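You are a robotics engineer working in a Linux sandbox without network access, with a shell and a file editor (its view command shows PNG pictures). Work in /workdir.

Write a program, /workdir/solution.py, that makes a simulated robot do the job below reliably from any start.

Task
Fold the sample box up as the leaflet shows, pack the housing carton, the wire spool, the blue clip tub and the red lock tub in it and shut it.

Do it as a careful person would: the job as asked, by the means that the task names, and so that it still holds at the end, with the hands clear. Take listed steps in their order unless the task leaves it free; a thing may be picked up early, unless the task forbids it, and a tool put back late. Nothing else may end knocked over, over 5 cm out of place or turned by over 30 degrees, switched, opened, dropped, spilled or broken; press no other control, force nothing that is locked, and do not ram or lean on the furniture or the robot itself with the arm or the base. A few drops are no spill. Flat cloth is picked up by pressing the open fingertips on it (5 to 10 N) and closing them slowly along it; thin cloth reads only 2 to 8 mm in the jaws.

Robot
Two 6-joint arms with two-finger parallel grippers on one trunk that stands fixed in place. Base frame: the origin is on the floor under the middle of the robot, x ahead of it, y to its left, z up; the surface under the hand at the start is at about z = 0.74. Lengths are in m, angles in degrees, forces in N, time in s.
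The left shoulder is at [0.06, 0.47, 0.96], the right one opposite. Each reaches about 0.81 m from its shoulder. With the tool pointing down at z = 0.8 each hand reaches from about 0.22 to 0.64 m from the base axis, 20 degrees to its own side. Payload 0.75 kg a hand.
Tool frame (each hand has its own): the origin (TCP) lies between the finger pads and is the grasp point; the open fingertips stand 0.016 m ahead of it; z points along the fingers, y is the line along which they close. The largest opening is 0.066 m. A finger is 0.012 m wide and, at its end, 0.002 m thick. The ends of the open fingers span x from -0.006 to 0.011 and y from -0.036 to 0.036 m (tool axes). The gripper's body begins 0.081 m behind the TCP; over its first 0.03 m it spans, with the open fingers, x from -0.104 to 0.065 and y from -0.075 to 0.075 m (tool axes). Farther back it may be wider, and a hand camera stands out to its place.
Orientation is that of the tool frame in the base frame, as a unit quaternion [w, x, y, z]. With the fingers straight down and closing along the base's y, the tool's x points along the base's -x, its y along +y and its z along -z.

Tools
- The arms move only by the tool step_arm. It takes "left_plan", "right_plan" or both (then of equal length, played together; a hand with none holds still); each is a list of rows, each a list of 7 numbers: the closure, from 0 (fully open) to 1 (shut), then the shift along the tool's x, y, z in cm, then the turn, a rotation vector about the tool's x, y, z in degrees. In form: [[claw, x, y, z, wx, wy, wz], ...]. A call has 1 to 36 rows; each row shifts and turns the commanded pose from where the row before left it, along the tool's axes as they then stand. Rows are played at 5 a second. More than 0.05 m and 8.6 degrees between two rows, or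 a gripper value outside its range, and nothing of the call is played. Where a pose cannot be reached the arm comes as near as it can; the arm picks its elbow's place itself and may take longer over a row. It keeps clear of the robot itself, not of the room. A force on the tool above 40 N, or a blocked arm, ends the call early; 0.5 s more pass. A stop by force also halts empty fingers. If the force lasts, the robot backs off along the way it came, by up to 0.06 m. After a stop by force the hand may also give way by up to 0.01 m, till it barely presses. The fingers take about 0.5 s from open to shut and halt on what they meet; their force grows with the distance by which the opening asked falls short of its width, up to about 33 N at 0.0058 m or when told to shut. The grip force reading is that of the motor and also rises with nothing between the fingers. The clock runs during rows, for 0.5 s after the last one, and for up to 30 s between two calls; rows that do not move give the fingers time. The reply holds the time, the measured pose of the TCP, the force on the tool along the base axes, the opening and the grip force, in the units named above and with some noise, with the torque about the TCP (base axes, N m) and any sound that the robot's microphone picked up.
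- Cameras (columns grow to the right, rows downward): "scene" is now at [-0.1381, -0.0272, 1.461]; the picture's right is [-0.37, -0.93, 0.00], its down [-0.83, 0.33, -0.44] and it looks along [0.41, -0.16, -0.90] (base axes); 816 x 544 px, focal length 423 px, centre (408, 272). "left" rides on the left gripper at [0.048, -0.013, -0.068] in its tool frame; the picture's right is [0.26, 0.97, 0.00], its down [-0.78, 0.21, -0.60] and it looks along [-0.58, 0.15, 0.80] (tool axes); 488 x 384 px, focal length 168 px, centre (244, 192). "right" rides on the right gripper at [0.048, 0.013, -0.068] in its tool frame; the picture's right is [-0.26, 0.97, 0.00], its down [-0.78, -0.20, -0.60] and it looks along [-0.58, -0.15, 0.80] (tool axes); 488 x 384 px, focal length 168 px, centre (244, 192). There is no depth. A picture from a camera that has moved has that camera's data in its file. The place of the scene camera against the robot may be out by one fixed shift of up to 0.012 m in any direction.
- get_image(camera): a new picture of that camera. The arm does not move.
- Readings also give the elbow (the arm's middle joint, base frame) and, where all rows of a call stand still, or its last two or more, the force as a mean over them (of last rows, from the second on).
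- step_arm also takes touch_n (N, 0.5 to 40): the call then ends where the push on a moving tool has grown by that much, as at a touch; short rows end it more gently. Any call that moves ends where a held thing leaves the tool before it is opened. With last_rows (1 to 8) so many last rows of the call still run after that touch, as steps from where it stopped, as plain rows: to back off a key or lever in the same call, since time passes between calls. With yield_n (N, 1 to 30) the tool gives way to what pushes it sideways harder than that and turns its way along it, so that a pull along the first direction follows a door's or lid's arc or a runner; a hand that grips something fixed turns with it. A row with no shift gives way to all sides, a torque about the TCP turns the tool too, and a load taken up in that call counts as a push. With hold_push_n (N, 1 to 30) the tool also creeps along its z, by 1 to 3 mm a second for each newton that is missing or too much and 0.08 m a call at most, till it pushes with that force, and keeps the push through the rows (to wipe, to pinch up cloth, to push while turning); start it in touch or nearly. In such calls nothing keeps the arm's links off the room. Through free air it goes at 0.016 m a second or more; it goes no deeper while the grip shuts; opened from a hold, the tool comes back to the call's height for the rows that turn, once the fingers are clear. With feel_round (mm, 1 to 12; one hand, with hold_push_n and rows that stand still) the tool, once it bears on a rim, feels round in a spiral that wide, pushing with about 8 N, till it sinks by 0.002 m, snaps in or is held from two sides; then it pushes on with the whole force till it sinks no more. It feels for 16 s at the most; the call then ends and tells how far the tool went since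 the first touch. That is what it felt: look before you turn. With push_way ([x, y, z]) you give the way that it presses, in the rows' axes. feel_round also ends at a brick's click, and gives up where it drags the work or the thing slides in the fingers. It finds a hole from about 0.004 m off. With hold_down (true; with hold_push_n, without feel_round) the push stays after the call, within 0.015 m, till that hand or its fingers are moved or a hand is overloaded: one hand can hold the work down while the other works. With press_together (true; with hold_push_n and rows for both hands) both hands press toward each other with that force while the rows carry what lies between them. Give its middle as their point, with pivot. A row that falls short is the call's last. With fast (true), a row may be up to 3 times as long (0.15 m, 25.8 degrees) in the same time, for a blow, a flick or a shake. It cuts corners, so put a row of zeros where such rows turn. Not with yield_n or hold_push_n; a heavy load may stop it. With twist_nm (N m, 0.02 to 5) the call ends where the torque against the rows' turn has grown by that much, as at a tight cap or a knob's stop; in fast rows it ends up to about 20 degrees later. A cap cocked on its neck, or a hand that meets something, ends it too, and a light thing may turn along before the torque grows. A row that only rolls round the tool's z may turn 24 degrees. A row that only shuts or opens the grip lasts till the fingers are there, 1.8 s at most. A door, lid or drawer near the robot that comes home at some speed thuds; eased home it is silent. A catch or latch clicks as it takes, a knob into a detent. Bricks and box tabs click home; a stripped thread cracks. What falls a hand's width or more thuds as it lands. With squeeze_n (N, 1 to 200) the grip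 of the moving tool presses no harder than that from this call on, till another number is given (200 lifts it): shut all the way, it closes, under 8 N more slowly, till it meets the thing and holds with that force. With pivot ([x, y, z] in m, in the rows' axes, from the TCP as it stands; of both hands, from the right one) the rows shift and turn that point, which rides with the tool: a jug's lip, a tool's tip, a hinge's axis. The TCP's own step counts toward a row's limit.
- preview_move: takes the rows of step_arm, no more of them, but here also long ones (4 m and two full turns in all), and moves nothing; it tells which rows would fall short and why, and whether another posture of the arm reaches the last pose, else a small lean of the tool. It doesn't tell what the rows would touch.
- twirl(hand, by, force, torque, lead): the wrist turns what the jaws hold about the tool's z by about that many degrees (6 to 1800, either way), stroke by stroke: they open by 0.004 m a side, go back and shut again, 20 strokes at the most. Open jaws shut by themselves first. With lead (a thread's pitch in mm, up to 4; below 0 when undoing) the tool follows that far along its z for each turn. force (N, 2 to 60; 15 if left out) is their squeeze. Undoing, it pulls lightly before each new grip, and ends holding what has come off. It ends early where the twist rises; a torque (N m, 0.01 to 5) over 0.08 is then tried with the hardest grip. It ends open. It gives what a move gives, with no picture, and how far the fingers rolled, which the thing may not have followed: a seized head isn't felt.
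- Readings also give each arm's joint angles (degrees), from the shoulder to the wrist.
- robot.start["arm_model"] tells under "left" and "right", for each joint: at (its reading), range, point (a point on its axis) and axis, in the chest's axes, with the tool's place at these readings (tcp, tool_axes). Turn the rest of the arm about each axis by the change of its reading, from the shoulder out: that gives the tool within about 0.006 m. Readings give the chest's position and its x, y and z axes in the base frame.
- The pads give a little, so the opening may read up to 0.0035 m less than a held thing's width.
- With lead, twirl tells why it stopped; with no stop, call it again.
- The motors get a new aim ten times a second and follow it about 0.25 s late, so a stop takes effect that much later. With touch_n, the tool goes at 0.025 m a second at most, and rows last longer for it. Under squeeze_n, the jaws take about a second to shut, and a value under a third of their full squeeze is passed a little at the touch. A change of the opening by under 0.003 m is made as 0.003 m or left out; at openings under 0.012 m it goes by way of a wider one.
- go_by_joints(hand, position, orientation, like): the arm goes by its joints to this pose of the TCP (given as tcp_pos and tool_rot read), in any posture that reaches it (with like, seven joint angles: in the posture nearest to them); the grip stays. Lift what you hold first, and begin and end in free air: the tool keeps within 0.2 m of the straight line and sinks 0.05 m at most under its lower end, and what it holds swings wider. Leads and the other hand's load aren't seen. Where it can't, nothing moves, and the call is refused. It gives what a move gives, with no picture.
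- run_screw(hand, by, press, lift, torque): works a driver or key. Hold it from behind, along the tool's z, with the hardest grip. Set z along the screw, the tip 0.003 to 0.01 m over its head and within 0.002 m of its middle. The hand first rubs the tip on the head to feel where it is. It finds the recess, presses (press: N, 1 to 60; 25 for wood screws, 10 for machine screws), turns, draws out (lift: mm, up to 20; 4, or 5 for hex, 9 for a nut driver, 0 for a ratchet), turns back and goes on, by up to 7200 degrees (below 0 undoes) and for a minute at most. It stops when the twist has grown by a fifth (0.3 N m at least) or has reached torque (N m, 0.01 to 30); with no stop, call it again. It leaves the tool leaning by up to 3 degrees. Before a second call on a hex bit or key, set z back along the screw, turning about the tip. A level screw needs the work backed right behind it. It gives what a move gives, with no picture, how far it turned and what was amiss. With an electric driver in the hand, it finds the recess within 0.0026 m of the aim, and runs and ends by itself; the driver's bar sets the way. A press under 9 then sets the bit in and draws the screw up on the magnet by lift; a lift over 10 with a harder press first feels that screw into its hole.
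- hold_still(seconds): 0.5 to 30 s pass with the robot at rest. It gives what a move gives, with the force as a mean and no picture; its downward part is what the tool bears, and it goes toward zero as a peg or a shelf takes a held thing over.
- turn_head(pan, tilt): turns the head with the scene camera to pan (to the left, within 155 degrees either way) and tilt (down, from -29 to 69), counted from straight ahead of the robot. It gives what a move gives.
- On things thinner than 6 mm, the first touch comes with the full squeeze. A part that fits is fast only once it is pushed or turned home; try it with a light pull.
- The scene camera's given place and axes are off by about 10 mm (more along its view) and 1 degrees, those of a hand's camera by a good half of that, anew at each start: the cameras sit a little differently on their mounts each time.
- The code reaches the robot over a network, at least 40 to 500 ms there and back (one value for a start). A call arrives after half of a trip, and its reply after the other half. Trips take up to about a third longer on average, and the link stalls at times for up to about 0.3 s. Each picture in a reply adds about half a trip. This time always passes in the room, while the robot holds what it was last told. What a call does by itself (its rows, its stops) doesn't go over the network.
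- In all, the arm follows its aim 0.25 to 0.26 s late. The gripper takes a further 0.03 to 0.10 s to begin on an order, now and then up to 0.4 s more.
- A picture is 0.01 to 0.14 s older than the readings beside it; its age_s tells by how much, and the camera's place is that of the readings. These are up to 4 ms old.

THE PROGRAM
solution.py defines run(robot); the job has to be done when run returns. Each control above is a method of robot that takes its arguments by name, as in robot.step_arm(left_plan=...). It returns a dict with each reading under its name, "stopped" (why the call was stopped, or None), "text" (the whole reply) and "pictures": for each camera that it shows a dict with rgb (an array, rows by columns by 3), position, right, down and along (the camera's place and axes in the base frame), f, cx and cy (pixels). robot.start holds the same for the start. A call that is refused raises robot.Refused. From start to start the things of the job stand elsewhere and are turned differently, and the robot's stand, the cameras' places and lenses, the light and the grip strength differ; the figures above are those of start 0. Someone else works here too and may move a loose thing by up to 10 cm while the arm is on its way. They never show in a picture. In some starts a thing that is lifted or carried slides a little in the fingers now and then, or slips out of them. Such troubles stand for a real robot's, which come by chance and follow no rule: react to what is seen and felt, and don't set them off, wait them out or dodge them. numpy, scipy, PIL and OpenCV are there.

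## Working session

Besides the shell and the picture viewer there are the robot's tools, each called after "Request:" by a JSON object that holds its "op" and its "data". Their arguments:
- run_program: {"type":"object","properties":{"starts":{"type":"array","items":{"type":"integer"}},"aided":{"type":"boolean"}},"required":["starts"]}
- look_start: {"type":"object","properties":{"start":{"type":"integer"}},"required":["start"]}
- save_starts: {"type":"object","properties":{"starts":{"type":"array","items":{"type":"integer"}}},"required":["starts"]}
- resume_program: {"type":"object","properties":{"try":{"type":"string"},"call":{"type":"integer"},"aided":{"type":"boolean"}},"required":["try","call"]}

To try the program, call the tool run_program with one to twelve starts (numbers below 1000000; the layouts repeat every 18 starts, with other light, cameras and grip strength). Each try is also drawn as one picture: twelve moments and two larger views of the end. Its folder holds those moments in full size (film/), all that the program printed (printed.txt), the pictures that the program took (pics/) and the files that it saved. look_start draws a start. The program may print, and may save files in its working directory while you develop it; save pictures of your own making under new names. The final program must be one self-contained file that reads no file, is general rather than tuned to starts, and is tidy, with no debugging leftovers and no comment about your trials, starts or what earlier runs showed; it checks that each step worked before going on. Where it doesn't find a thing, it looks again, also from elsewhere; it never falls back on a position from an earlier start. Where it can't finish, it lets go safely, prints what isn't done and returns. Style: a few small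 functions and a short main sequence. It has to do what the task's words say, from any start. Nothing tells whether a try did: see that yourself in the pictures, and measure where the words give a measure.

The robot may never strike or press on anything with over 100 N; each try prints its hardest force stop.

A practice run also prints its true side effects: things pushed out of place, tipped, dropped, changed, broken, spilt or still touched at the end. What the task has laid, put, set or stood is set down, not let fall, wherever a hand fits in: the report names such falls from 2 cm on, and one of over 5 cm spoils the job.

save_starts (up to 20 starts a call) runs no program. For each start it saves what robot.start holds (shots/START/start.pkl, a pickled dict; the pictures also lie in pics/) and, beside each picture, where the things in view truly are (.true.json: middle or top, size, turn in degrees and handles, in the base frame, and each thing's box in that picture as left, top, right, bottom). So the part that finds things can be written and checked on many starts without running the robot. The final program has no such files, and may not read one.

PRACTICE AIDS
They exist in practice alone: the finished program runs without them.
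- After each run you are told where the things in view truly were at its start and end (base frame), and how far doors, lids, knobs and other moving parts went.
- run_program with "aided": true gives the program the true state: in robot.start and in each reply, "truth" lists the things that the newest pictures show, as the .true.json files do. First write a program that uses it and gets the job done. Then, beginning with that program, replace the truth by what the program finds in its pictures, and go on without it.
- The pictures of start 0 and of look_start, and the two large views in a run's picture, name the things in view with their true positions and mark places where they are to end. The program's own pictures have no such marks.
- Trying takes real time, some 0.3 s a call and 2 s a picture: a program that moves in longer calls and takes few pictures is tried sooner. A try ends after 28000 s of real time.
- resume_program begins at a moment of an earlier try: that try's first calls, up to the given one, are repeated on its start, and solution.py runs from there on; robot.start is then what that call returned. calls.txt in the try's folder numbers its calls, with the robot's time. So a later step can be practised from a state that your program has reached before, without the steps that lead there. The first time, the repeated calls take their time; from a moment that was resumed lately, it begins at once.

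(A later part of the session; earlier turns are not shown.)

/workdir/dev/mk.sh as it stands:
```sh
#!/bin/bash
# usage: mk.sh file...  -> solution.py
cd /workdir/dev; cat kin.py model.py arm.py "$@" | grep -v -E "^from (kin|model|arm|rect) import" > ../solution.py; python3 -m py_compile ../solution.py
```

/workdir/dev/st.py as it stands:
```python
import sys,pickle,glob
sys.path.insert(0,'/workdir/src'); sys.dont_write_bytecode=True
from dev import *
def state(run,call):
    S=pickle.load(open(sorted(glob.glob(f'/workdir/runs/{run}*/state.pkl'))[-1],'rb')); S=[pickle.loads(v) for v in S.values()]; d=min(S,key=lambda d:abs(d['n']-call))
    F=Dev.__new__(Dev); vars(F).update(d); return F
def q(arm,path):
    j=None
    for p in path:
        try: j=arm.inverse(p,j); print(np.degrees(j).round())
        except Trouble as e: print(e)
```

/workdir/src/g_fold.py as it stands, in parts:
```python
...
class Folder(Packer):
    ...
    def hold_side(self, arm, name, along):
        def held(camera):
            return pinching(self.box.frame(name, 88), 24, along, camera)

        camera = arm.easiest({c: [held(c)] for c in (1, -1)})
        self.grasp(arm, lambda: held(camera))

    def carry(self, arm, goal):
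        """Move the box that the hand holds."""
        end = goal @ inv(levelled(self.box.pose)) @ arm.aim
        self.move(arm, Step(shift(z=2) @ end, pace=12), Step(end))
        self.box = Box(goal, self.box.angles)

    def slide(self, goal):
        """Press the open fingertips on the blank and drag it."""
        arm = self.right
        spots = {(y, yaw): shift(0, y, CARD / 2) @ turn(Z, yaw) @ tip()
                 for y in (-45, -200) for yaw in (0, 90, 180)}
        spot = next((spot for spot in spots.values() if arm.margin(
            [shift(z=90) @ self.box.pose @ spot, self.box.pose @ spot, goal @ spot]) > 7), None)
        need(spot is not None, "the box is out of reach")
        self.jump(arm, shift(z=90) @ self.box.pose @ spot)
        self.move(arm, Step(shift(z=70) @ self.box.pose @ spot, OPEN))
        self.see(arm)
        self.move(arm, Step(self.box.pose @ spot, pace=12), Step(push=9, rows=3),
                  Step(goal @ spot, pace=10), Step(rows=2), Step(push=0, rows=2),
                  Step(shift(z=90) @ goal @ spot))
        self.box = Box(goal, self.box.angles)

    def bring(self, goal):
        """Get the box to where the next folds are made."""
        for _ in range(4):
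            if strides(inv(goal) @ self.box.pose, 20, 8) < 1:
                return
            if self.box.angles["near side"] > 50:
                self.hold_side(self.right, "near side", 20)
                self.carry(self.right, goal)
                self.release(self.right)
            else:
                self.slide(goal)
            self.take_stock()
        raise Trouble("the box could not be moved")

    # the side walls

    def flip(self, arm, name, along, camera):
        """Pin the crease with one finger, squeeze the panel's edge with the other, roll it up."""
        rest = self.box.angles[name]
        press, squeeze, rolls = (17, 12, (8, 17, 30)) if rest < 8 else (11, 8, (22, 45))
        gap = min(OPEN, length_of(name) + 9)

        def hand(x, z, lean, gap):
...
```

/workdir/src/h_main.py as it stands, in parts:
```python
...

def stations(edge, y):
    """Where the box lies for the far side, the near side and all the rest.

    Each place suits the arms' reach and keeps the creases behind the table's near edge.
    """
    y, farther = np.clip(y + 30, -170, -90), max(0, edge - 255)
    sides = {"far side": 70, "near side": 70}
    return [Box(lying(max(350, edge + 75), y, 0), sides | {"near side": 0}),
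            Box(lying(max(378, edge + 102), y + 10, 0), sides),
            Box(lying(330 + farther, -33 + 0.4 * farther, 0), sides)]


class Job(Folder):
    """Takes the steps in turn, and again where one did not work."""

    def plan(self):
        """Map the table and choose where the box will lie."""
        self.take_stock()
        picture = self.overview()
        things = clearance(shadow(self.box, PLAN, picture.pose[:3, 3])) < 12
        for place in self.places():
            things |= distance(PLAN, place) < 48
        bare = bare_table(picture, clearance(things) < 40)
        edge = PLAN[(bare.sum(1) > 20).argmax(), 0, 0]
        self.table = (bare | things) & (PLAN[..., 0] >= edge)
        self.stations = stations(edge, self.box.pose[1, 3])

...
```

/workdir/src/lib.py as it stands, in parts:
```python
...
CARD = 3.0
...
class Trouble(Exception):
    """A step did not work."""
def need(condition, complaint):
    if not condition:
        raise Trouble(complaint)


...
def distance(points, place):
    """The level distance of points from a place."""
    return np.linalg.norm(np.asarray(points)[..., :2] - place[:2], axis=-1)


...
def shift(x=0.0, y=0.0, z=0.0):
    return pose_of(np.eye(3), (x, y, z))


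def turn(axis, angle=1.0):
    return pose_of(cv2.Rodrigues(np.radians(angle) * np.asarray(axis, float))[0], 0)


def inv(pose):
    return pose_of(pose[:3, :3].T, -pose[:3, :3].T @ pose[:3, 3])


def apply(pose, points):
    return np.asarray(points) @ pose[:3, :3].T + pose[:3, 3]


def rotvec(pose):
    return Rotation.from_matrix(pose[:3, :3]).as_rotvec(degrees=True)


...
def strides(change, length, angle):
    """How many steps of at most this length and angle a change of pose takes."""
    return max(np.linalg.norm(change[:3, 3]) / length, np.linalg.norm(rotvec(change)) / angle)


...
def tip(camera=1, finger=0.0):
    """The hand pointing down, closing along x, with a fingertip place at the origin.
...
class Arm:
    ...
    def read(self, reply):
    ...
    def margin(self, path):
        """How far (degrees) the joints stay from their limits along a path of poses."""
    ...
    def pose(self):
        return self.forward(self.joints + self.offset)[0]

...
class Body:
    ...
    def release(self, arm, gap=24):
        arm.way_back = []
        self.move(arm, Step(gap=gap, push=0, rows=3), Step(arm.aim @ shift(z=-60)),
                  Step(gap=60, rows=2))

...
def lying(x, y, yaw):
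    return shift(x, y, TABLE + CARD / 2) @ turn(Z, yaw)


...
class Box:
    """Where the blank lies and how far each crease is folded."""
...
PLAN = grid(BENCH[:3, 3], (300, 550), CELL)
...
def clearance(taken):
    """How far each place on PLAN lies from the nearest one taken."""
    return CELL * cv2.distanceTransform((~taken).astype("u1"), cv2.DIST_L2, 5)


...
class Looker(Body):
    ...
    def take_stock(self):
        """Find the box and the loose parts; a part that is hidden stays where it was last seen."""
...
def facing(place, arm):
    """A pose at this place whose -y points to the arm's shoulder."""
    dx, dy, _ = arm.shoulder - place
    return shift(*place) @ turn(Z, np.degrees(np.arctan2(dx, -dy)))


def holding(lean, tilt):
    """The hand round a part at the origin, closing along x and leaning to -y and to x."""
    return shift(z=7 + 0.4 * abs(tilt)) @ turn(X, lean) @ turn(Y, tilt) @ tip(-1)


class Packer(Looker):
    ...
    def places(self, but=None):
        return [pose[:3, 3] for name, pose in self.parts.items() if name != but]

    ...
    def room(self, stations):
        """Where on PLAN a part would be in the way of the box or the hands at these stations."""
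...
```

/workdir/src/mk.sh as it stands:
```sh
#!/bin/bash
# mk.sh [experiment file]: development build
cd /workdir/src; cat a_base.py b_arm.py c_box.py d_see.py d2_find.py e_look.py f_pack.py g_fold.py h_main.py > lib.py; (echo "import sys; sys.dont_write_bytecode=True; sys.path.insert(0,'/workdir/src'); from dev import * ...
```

```bash
cd /workdir/runs; sed -n 1,62p 044_start17/out.txt | cut -c1-170; echo; grep -E "fit|finger|pick|part|lean|stations|left|right" 044_start2/out.txt | head -60 | cut -c1-150
```

```text
1 ===== 0 find the box 2
2 jump l @=405,-88,13 hc@=526,156,0 ws@=642,203,0 bct@=338,178,0 rlt@=302,339,0
4 fit scene s0.97 5.3,14.9,18.0 -0.5,-1.2,0.6
6 fit r s0.92 -6.8,9.1,-1.3 3.0,1.1,0.1
8 fit r s0.94 5.7,1.4,2.0 0.5,-0.9,1.9
10 fit r s0.91 -5.0,-6.5,-1.3 -0.1,1.0,1.1
12 fit r s0.94 -1.3,-4.8,-1.2 -0.1,0.2,0.6
14 fit r s0.90 0.7,-6.0,-0.4 0.1,0.2,0.3
16 fit r s0.95 0.8,-9.8,-1.0 -0.1,0.3,-0.1
19 fit l s0.95 -1.5,19.3,-2.8 2.4,0.4,1.5
21 fit l s0.94 1.3,-8.3,6.6 -1.3,-0.6,0.2
23 fit l s0.90 5.2,-7.2,1.8 0.2,0.3,0.1
25 fit l s0.97 -2.0,-5.4,-0.5 0.1,0.4,-0.2
27 fit l s0.95 0.5,-5.8,-0.2 -0.1,0.1,-0.1
29 fit l s0.95 -0.1,-6.3,0.2 -0.3,0.0,0.0
31 fingers s0.72 -1.2,-0.9,0.4,-0.4,-0.1,0.2
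31 fingers s0.88 1.4,-1.1,-0.7,0.5,-0.1,-0.5
31 left [ 0.3  0.2 -0.4  1.2 -1.5 -2.3] [-5.9  2.6  8.4  0.2 -0.9 -0.4]
31 right [ 0.6  0.3  0.  -3.5  0.4  1.5] [-1.5 -1.6 -3.7  0.2  0.4  0.5]
31 ===== 1 find the parts 55
32 fit scene s0.96 -0.9,-5.9,0.5 -0.3,0.1,-0.2
33 stations 350,-90 378,-80 330,-33
33 ===== 2 fold up the far side 55
34 fit scene s0.97 -1.2,-6.4,0.9 0.1,-0.1,0.0
34 pick l bct 340,171 -> 410,195
36 pick l -5,268,70 e -0,2,-0 g66/0 F6 
37 part bct s0.92 4.0,-5.5 
38 pick l -2,271,4 e 0,3,-1 g66/0 F5 
39 pick l -3,271,4 e 0,3,-1 g41/33 F5 bct@=339,179,0 tilt1
39 lean 0,0
40 move_par l 67,278,27 e -1,3,-3 g41/32 F8 bct@=406,203,24 tilt1
41 move_par l 69,276,4 e 0,2,-0 g41/32 F11 bct@=407,202,0 tilt1
42 move_par l 69,277,84 e 0,2,-2 g66/0 F8 bct@=407,201,0
45 slide r -1,-52,70 e 0,-0,-1 g66/0 F6 
46 fit r s0.95 -0.8,-7.5,-0.1 0.1,0.1,0.0
47 slide r -13,-54,90 e -1,-1,-2 g66/0 F8 @=352,-80,11
49 fit scene s0.96 -0.3,-6.2,0.9 -0.3,0.0,-0.1
51 slide r -1,-53,70 e -1,-1,-1 g66/0 F6 
52 fit r s0.95 -0.5,-7.2,0.3 0.1,0.1,0.3
53 slide r -8,-57,90 e -2,-1,-2 g66/0 F7 @=346,-79,11
55 fit scene s0.95 -1.1,-5.7,1.4 -0.3,-0.0,-0.5
57 slide r -2,-51,71 e -0,-1,-0 g66/0 F6 
58 fit r s0.95 -0.7,-6.6,0.5 0.1,0.1,-0.2
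59 slide r -5,-57,89 e -1,-1,-2 g66/0 F8 @=344,-79,11
61 fit scene s0.96 -1.1,-5.8,1.2 -0.3,-0.0,-0.5
63 slide r -1,-51,70 e 0,-1,-1 g66/0 F6 
64 fit r s0.95 -1.1,-6.7,0.5 0.1,0.1,-0.3
65 slide r -3,-59,91 e 2,-3,-1 g66/0 F7 
67 fit scene s0.96 -1.2,-5.9,1.2 -0.3,-0.0,-0.6
67 TROUBLE the box could not be moved attempt
67 LET GO
68 fit scene s0.97 -1.9,-6.3,1.9 0.1,-0.2,-0.2
70 fit r s0.93 -0.8,-5.5,0.9 0.1,0.0,-0.5
72 fit scene s0.97 -1.8,-6.5,1.7 0.1,-0.2,-0.3
74 slide r -2,-53,71 e -0,-1,-1 g66/0 F5 
75 fit r s0.95 -1.0,-6.4,0.6 0.1,0.1,-0.3
76 slide r -3,-58,89 e 2,-2,-3 g66/0 F7 
78 fit scene s0.96 -1.3,-5.8,1.4 -0.3,-0.0,-0.6
80 slide r -2,-51,71 e 0,-0,-0 g66/0 F7 
81 fit r s0.95 -1.0,-6.9,0.3 0.1,0.1,-0.4
82 slide r -4,-58,89 e 1,-2,-3 g66/0 F8 
84 fit scene s0.95 -1.1,-5.6,1.4 -0.2,-0.0,-0.7

4 fit scene s0.96 9.9,24.1,17.2 0.2,-1.0,0.4
6 fit r s0.92 11.4,-11.7,1.5 -3.9,-1.4,5.3
8 fit r s0.93 3.8,8.5,-3.6 0.2,-0.1,0.9
10 fit r s0.91 0.9,9.4,-0.7 -0.2,0.3,0.6
12 fit r s0.95 2.2,7.9,-0.6 -0.1,-0.1,0.4
14 fit r s0.89 2.1,9.5,-0.7 -0.0,0.0,0.4
16 fit r s0.95 3.2,8.8,0.3 -0.0,-0.2,0.4
19 fit l s0.94 -3.1,-6.9,0.3 -1.7,0.5,0.9
21 fit l s0.95 2.4,13.8,0.9 0.2,-0.3,0.9
23 fit l s0.94 1.3,18.6,-12.3 1.3,1.0,1.3
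25 fit l s0.92 0.2,6.4,-1.1 -0.0,0.1,0.3
27 fit l s0.96 3.4,7.2,-0.0 -0.0,0.0,0.4
29 fingers s0.90 -0.1,-1.0,0.9,-0.0,-0.1,-0.2
29 fingers s0.79 1.1,0.3,0.7,0.3,-0.1,-0.2
29 left [-0.9  0.2 -0.4  1.5  0.  -3.4] [-0.8  5.8 -0.6 -0.8  0.3  0.1]
29 right [-0.1  0.  -0.   1.8 -2.6  3.9] [ 2.   3.5  1.1 -0.2  0.   0.2]
29 ===== 1 find the parts 58
30 fit scene s0.95 2.4,7.9,0.3 -0.1,-0.0,0.4
31 stations 385,-170 412,-160 385,-11
32 fit scene s0.94 2.4,8.0,0.2 -0.2,-0.0,0.3
32 pick l bct 372,45 -> 545,160
34 pick l -342,197,70 e -1,1,-1 g66/0 F5 
35 part bct s0.92 6.0,1.0 
36 pick l -341,199,4 e -2,0,-2 g66/0 F4 
37 pick l -341,200,3 e -3,1,-2 g40/32 F9 
37 lean 0,0
40 pick l hc 480,87 -> 600,105
42 pick l -286,300,70 e 0,1,-1 g66/0 F5 
43 part hc s0.94 5.5,1.5 y0
44 pick l -287,299,3 e -2,-1,-2 g66/0 F15 
45 pick l -285,298,3 e -1,-1,-2 g36/32 F14 
45 lean 0,22
48 pick l ws 476,-42 -> 545,50
50 pick l -205,201,70 e 0,2,-0 g66/0 F6 
51 part ws s0.81 7.0,3.5 
52 pick l -202,200,7 e 1,1,2 g66/0 F18 
53 pick l -201,200,8 e 3,1,2 g42/33 F9 ws@=472,-46,0
53 lean 0,30
57 pick r rlt 604,-87 -> 570,-20
59 pick r -78,247,62 e 1,-2,-8 g66/0 F17 
60 part rlt s0.91 3.5,4.0 
61 pick r -77,250,6 e 2,0,1 g66/0 F18 
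62 pick r -77,251,7 e 1,2,1 g42/33 F19 
62 lean 0,37
65 pick r rlt 570,-20 -> 580,-10
67 pick r -150,276,70 e -2,-2,-0 g66/0 F7 
68 part rlt s0.94 3.5,2.5 
69 pick r -153,278,6 e -2,0,0 g66/0 F19 
70 pick r -153,279,6 e -2,2,1 g42/33 F14 rlt@=564,-19,0
70 lean 0,37
73 pick r rlt 580,-10 -> 570,-20
75 pick r -149,290,73 e -2,-2,-2 g66/0 F7 
76 part rlt s0.93 2.0,2.0 
77 pick r -148,292,8 e -0,-0,-1 g66/0 F21 
78 pick r -149,293,9 e -2,1,-0 g42/33 F10 rlt@=575,-9,0 tilt1
78 lean 10,36
81 pick r rlt 570,-20 -> 580,-10
83 pick r -150,277,69 e -1,-1,-2 g66/0 F7 
84 part rlt s0.94 2.5,2.5 
85 pick r -151,278,5 e -0,0,-0 g66/0 F19 
```

```bash
cd /workdir/src; python3 - <<'E'
s=open('h_main.py').read()
a=s.index('def stations'); b=s.index('class Job')
s=s[:a]+'''def stations(start, edge, shoulder):
    """Where the box lies for the far side, the near side and all the rest.

    Each place suits the arms' reach and keeps the creases behind the table's near edge.
    """
    y, farther = np.clip(start[1, 3] + 30, -170, -90), max(0, edge - 255)
    if distance(apply(start, (112, -55, 0)), shoulder) > 560:
        start = lying(max(350, edge + 75), y, rotvec(start)[2])
    sides = {"far side": 70, "near side": 70}
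    return [Box(start, sides | {"near side": 0}),
            Box(lying(max(378, edge + 102), y + 10, 0), sides),
            Box(lying(330 + farther, -33 + 0.4 * farther, 0), sides)]


'''+s[b:]
s=s.replace('stations(edge, self.box.pose[1, 3])','stations(self.box.pose, edge, self.right.shoulder)')
open('h_main.py','w').write(s)
s=open('g_fold.py').read()
a=s.index('    def bring'); b=s.index('    # the side walls')
s=s[:a]+'''    def bring(self, goal):
        """Get the box to where the next folds are made; the flat blank can't be turned."""
        walls = [name for name in ("near side", "far side") if self.box.angles[name] > 50]
        for _ in range(4):
            if not walls:
                goal = lying(*goal[:2, 3], rotvec(self.box.pose)[2])
            if strides(inv(goal) @ self.box.pose, 20, 8) < 1:
                return
            if walls:
                self.hold_side(self.right, walls[0], 30 if walls[0] == "near side" else -50)
                self.carry(self.right, goal)
                self.release(self.right)
            else:
                self.slide(goal)
            self.take_stock()
        raise Trouble("the box could not be moved")

'''+s[b:]
a=s.index('        spots = {(y, yaw)'); b=s.index('        need(spot is not None')
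s=s[:a]+'''        spots = [shift(0, y, CARD / 2) @ turn(Z, 90) @ tip() for y in (-45, -200)]
        spot = next((spot for spot in spots if arm.margin(
            [shift(z=90) @ self.box.pose @ spot, self.box.pose @ spot, goal @ spot]) > 7), None)
'''+s[b:]
open('g_fold.py','w').write(s)
E
bash mk.sh; cd ../dev; cat > t_m.py <<'E'
from st import *
F=state('044_start2',31); F.out=sys.stdout
F.stations=stations(F.box.pose,310,F.right.shoulder); room=F.room(F.stations)
im=np.zeros(PLAN.shape,'u1')+40; im[F.table]=(90,90,90); im[clearance(~F.table)>40]=(60,160,60); im[room]=im[room]*.6+[0,0,90]
d=distance(PLAN,F.left.shoulder)
for r in (600,650,700): im[np.abs(d-r)<2.5]=(255,255,0)
for p in F.places(): im[distance(PLAN,p)<22]=(255,255,255)
cv2.imwrite('/workdir/v/a.png',np.hstack([cv2.resize(im[::-1,::-1][:,30:170],None,fx=5,fy=5,interpolation=0),cv2.resize(cv2.imread(sorted(glob.glob('/workdir/runs/044_start2/pics/*scene.png'))[3]),(907,605))]))
for lean in (22,30,37,45):
    print(lean,max(r for r in range(500,800,5) if F.left.margin([shift(z=z)@facing(F.left.shoulder*(1,1,0)+[r*.8,-r*.6,740],F.left)@holding(lean,0) for z in (70,0)])>7))
E
python3 t_m.py
```

```text
22 655
30 675
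37 695
45 710
```

View /workdir/v/a.png

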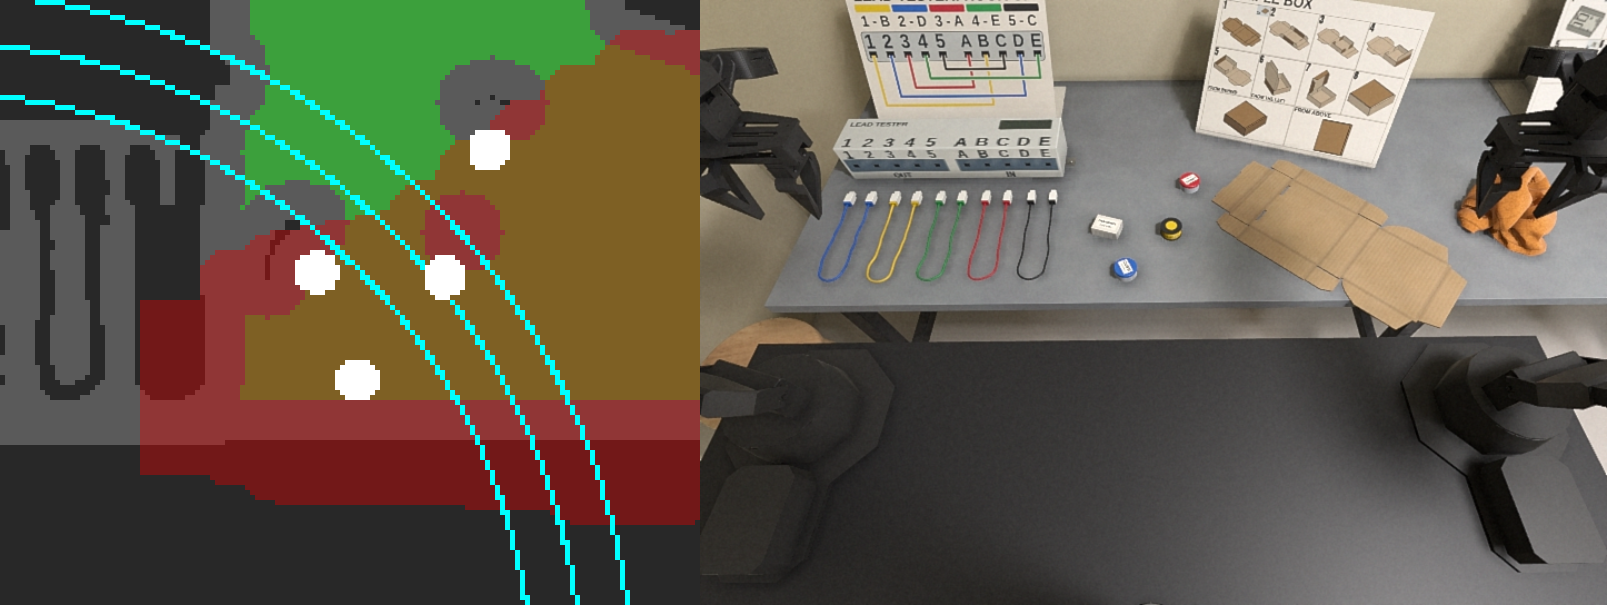

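```bash
cd /workdir; ls; wc -l src/*.py; cat src/mk.sh; cat src/a_base.py src/b_arm.py
```

```text
__pycache__
dev
pics
runs
shots
solution.py
src
start0
v
   107 src/a_base.py
   216 src/b_arm.py
   152 src/c_box.py
   101 src/d2_find.py
   184 src/d_see.py
    90 src/dev.py
   162 src/e_look.py
   177 src/f_pack.py
   415 src/g_fold.py
   101 src/h_main.py
  1615 src/lib.py
  3320 total
#!/bin/bash
# mk.sh [experiment file]: development build
cd /workdir/src; cat a_base.py b_arm.py c_box.py d_see.py d2_find.py e_look.py f_pack.py g_fold.py h_main.py > lib.py; (echo "import sys; sys.dont_write_bytecode=True; sys.path.insert(0,'/workdir/src'); from dev import *"; cat "${@:-/dev/null}") > ../solution.py; python3 -B -c "import dev"
"""Fold the sample box, pack the four parts in it and shut it.

Lengths are in mm, angles in degrees (joints in radians); poses are 4 x 4 matrices.
"""
from collections import namedtuple
from contextlib import suppress
from itertools import product

import cv2
import numpy as np
from scipy.optimize import least_squares
from scipy.spatial.transform import Rotation

X, Y, Z = np.eye(3)
TABLE = 740.0
CARD = 3.0
OPEN = 66.0


class Trouble(Exception):
    """A step did not work."""


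def need(condition, complaint):
    if not condition:
        raise Trouble(complaint)


# ---------------------------------------------------------------- geometry

def sin(angle):
    return np.sin(np.radians(angle))


def cos(angle):
    return np.cos(np.radians(angle))


def unit(v):
    return v / (np.linalg.norm(v, axis=-1, keepdims=True) + 1e-12)


def distance(points, place):
    """The level distance of points from a place."""
    return np.linalg.norm(np.asarray(points)[..., :2] - place[:2], axis=-1)


def pose_of(rot, pos):
    pose = np.eye(4)
    pose[:3, :3], pose[:3, 3] = rot, pos
    return pose


def shift(x=0.0, y=0.0, z=0.0):
    return pose_of(np.eye(3), (x, y, z))


def turn(axis, angle=1.0):
    return pose_of(cv2.Rodrigues(np.radians(angle) * np.asarray(axis, float))[0], 0)


def inv(pose):
    return pose_of(pose[:3, :3].T, -pose[:3, :3].T @ pose[:3, 3])


def apply(pose, points):
    return np.asarray(points) @ pose[:3, :3].T + pose[:3, 3]


def rotvec(pose):
    return Rotation.from_matrix(pose[:3, :3]).as_rotvec(degrees=True)


def blend(a, b, t):
    return pose_of((a @ turn(rotvec(inv(a) @ b), t))[:3, :3], (1 - t) * a[:3, 3] + t * b[:3, 3])


def strides(change, length, angle):
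    """How many steps of at most this length and angle a change of pose takes."""
    return max(np.linalg.norm(change[:3, 3]) / length, np.linalg.norm(rotvec(change)) / angle)


def sweep(start, end, step=6.0):
    return np.linspace(start, end, int(abs(end - start) / step) + 2)


def tip(camera=1, finger=0.0):
    """The hand pointing down, closing along x, with a fingertip place at the origin.

    camera: the side (+y or -y) its camera is on; finger: that place's x from the jaws' middle.
    """
    axes = np.c_[camera * Y, camera * X, -Z]
    return shift(-finger) @ pose_of(axes, 0) @ shift(-3.4, 0, -16)


def camera_pose(picture):
    axes = Rotation.from_matrix(np.c_[picture["right"], picture["down"], picture["along"]])
    return pose_of(axes.as_matrix(), 1e3 * np.array(picture["position"]))


def nudge(twist, pivot=(0, 0, 0)):
    """A small shift and turn (six numbers) about a pivot."""
    return shift(*twist[:3]) @ shift(*pivot) @ turn(twist[3:6]) @ inv(shift(*pivot))


def twist_of(change, pivot=(0, 0, 0)):
    return np.r_[apply(change, pivot) - pivot, rotvec(change)]

# ---------------------------------------------------------------- arms

Step = namedtuple("Step", "pose gap push rows pace on", defaults=(None, None, None, 1, 20.0, 0.0))
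JOINTS = [0, 1, 3, 4, 5, 6]
ELBOW_UP = np.radians([50, 25, 75, 0, 70, 0])
STIFFNESS = 1e3 * np.array([55, 265, 227, 12, 37, 12])
HAND = list(product((-104, 65), (-75, 75), (-81, -111)))


class Arm:
    """One arm; its commands allow for joint offsets, sag, friction and the wanted push."""

    def __init__(self, name, start):
        model, chest = start["arm_model"][name], np.array(start["chest position"])
        self.name = name
        self.zero = np.radians(model["at"])[JOINTS]
        self.limits = np.radians(model["range"])[JOINTS]
        self.points = 1e3 * (np.array(model["point"])[JOINTS] + chest)
        self.axes = unit(np.array(model["axis"])[JOINTS])
        axes = Rotation.from_matrix(np.transpose(model["tool_axes"])).as_matrix()
        self.home = pose_of(axes, 1e3 * (model["tcp"] + chest))
        self.shoulder = self.points[0]
        self.offset = np.zeros(6)
        self.read(start)
        self.given_mount = self.mount = inv(self.reading) @ camera_pose(start["pictures"][name])
        self.gap, self.way_back = self.opening, []
        self.settle(self.reading, self.joints)

    def read(self, reply):
        w, x, y, z = reply[self.name + "_tool_rot"]
        rot = Rotation.from_quat([x, y, z, w]).as_matrix()
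        self.reading = pose_of(rot, 1e3 * np.array(reply[self.name + "_tcp_pos"]))
        self.joints = self.refine(np.radians(reply[self.name + "_joint angles"])[JOINTS],
                                  self.reading)
        self.opening = 1e3 * reply[self.name + "_opening"]
        self.grip = reply[self.name + "_grasp_force"]

    def settle(self, command, joints):
        self.command, self.wanted, self.heading = command, joints, np.zeros(6)
        self.aim, self.wrench = self.forward(joints + self.offset)[0], np.zeros(6)

    def forward(self, joints):
        """The tool's pose and Jacobian at these joint angles."""
        pose, points, axes = np.eye(4), [], []
        for point, axis, angle in zip(self.points, self.axes, np.degrees(joints - self.zero)):
            points.append(apply(pose, point))
            axes.append(pose[:3, :3] @ axis)
            rot = turn(axis, angle)[:3, :3]
            pose = pose @ pose_of(rot, point - rot @ point)
        pose = pose @ self.home
        return pose, np.c_[np.cross(axes, pose[:3, 3] - points), axes].T

    def refine(self, joints, pose, damping=1e-4):
        """One Newton step of the joints towards this pose."""
        weights = np.repeat([1e-3, 1], 3)
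        now, jac = self.forward(joints)
        error = weights * np.r_[pose[:3, 3] - now[:3, 3], np.radians(rotvec(pose @ inv(now)))]
        jac = weights[:, None] * jac
        change = np.linalg.solve(jac.T @ jac + damping * np.eye(6), jac.T @ error)
        return joints + change / max(1, np.abs(change).max() / 0.3)

    def inverse(self, pose, near=None):
        """Joint readings at which the tool truly has this pose."""
        joints = (ELBOW_UP if near is None else near) + self.offset
        for _ in range(60):
            joints, before = self.refine(joints, pose, 1e-6), joints
            if np.abs(joints - before).max() < 1e-4:
                break
        miss = np.linalg.norm(self.forward(joints)[0][:3, 3] - pose[:3, 3])
        joints = joints - self.offset
        if near is None:
            joints = (joints + np.pi) % (2 * np.pi) - np.pi
        need(miss < 0.1 and (self.limits[:, 0] < joints).all() and (joints < self.limits[:, 1]).all(),
             f"the {self.name} hand cannot reach {pose[:3, 3].round()}")
        return joints

    def margin(self, path):
        """How far (degrees) the joints stay from their limits along a path of poses."""
        joints, least = None, np.inf
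        try:
            for pose in path:
                x, _, z = apply(pose, HAND).T
                need(((x > 170) | (z > 835)).all(), "the robot's platform is in the way")
                joints = self.inverse(pose, joints)
                least = min(least, np.abs(joints[:, None] - self.limits).min())
        except Trouble:
            return -1.0
        return np.degrees(least)

    def easiest(self, paths):
        return max(paths, key=lambda key: self.margin(paths[key]))

    @property
    def pose(self):
        return self.forward(self.joints + self.offset)[0]

    def command_for(self, joints, heading=0.0, wrench=(0,) * 6):
        jac = self.forward(joints)[1]
        lever = -jac[2] / 1e3
        sag = np.array([0, 2.7, 0.9, 2.6, 1.8, 0]) * lever
        friction = np.array([0.18, 0.25 + 1.7 * abs(lever[1]), 0.48, 0.18, 0.28, 0.24])
        lead = np.radians(friction * heading - sag) + jac.T @ wrench / STIFFNESS
        return self.forward(joints + lead)[0]

    def row(self, pose, gap, wrench):
        joints = self.inverse(pose, self.wanted)
        self.heading = np.clip(self.heading + np.degrees(joints - self.wanted) / 0.06, -1, 1)
        command = self.command_for(joints, self.heading, wrench)
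        change = inv(self.command) @ command
        change = blend(np.eye(4), change, 1 / max(1, strides(change, 48, 8.4)))
        self.command, self.wanted = self.command @ change, joints
        closure = 1.0 if gap < 10 else max(0.0, 1 - gap / OPEN)
        return [float(v) for v in (closure, *change[:3, 3] / 10, *rotvec(change))]

    def rows(self, steps):
        rows = []
        for step in steps:
            pose = self.aim if step.pose is None else step.pose
            gap = self.gap if step.gap is None else step.gap
            wrench = self.wrench
            if step.push is not None:
                force = -step.push * Z if np.isscalar(step.push) else np.array(step.push)
                wrench = np.r_[force, np.cross(pose[:3, :3] @ (3.4, step.on, 16), force)]
            count = int(np.ceil(max(step.rows, strides(inv(self.aim) @ pose, step.pace, 6.01))))
            for t in np.arange(1, count + 1) / count:
                rows.append(self.row(blend(self.aim, pose, t), self.gap + t * (gap - self.gap),
                                     self.wrench + t * (wrench - self.wrench)))
            self.aim, self.gap, self.wrench = pose, gap, wrench
        return rows


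class Body:
    """Both arms and the link to the robot."""

    def __init__(self, robot, start):
        self.robot = robot
        self.arms = self.left, self.right = Arm("left", start), Arm("right", start)

    def take(self, reply, moved):
        """Take in a reply; after a stop both arms are commanded to where they stand."""
        self.reply = reply
        for arm in self.arms:
            arm.read(reply)
        if reply["stopped"] or "out of reach" in reply["text"]:
            for arm in self.arms:
                arm.command = arm.command_for(arm.joints)
            for arm in moved:
                arm.settle(arm.command, arm.joints)
                arm.gap = arm.opening
            raise Trouble(reply["stopped"] or "a hand fell short")

    def jump(self, arm, pose):
        """Go through free air by the joints; this also pins down the commanded pose."""
        joints = arm.inverse(pose)
        command = arm.command_for(joints)
        x, y, z, w = Rotation.from_matrix(command[:3, :3]).as_quat().tolist()
        try:
            reply = self.robot.go_by_joints(
                hand=arm.name, position=(command[:3, 3] / 1e3).tolist(), orientation=[w, x, y, z],
                like=np.degrees(np.insert(joints, 2, 0)).tolist())
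        except self.robot.Refused as refusal:
            raise Trouble(str(refusal)) from None
        arm.settle(command, joints)
        self.take(reply, [arm])

    def move(self, arm, *steps, **options):
        self.move_both({arm: steps}, **options)

    def move_both(self, plans, **options):
        before = {arm: dict(vars(arm)) for arm in plans}
        try:
            plans = {arm: arm.rows(steps) for arm, steps in plans.items()}
        except Trouble:
            for arm in plans:
                vars(arm).update(before[arm])
            raise
        count = max(map(len, plans.values()))
        for rows in plans.values():
            rows += [rows[-1][:1] + [0.0] * 6] * (count - len(rows))
        for i in range(0, count, 36):
            part = {arm.name + "_plan": rows[i:i + 36] for arm, rows in plans.items()}
            self.take(self.robot.step_arm(**part, **options), plans)

    def stroke(self, arm, step, helper):
        """A step in which the card may slide out of the fingers while the helper holds the box."""
        for _ in range(4):
            try:
                return self.move(arm, step)
            except Trouble as trouble:
                need("left the tool" in str(trouble), str(trouble))
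                self.move(helper, Step(rows=2))

    def release(self, arm, gap=24):
        arm.way_back = []
        self.move(arm, Step(gap=gap, push=0, rows=3), Step(arm.aim @ shift(z=-60)),
                  Step(gap=60, rows=2))

    def park(self, *arms):
        for arm in arms or self.arms:
            spot = shift(230, 420 * np.sign(arm.shoulder[1]), 1060) @ turn(Z, 90) @ tip()
            if strides(inv(arm.aim) @ spot, 50, 20) > 1:
                self.jump(arm, spot)

    def let_go(self):
        """Set down what is held up, open the hands and lift them clear."""
        for arm in sorted(self.arms, key=lambda arm: len(arm.way_back)):
            if arm.way_back and arm.opening > 1:
                arm.gap = 0
                with suppress(Trouble):
                    self.move(arm, *[Step(pose, pace=10) for pose in arm.way_back])
            if arm.pose[2, 3] < TABLE + 220:
                with suppress(Trouble):
                    self.release(arm, np.clip(arm.opening + 14, 24, OPEN))
                with suppress(Trouble):
                    self.move(arm, Step(shift(z=70) @ arm.aim, push=0), squeeze_n=200)
```

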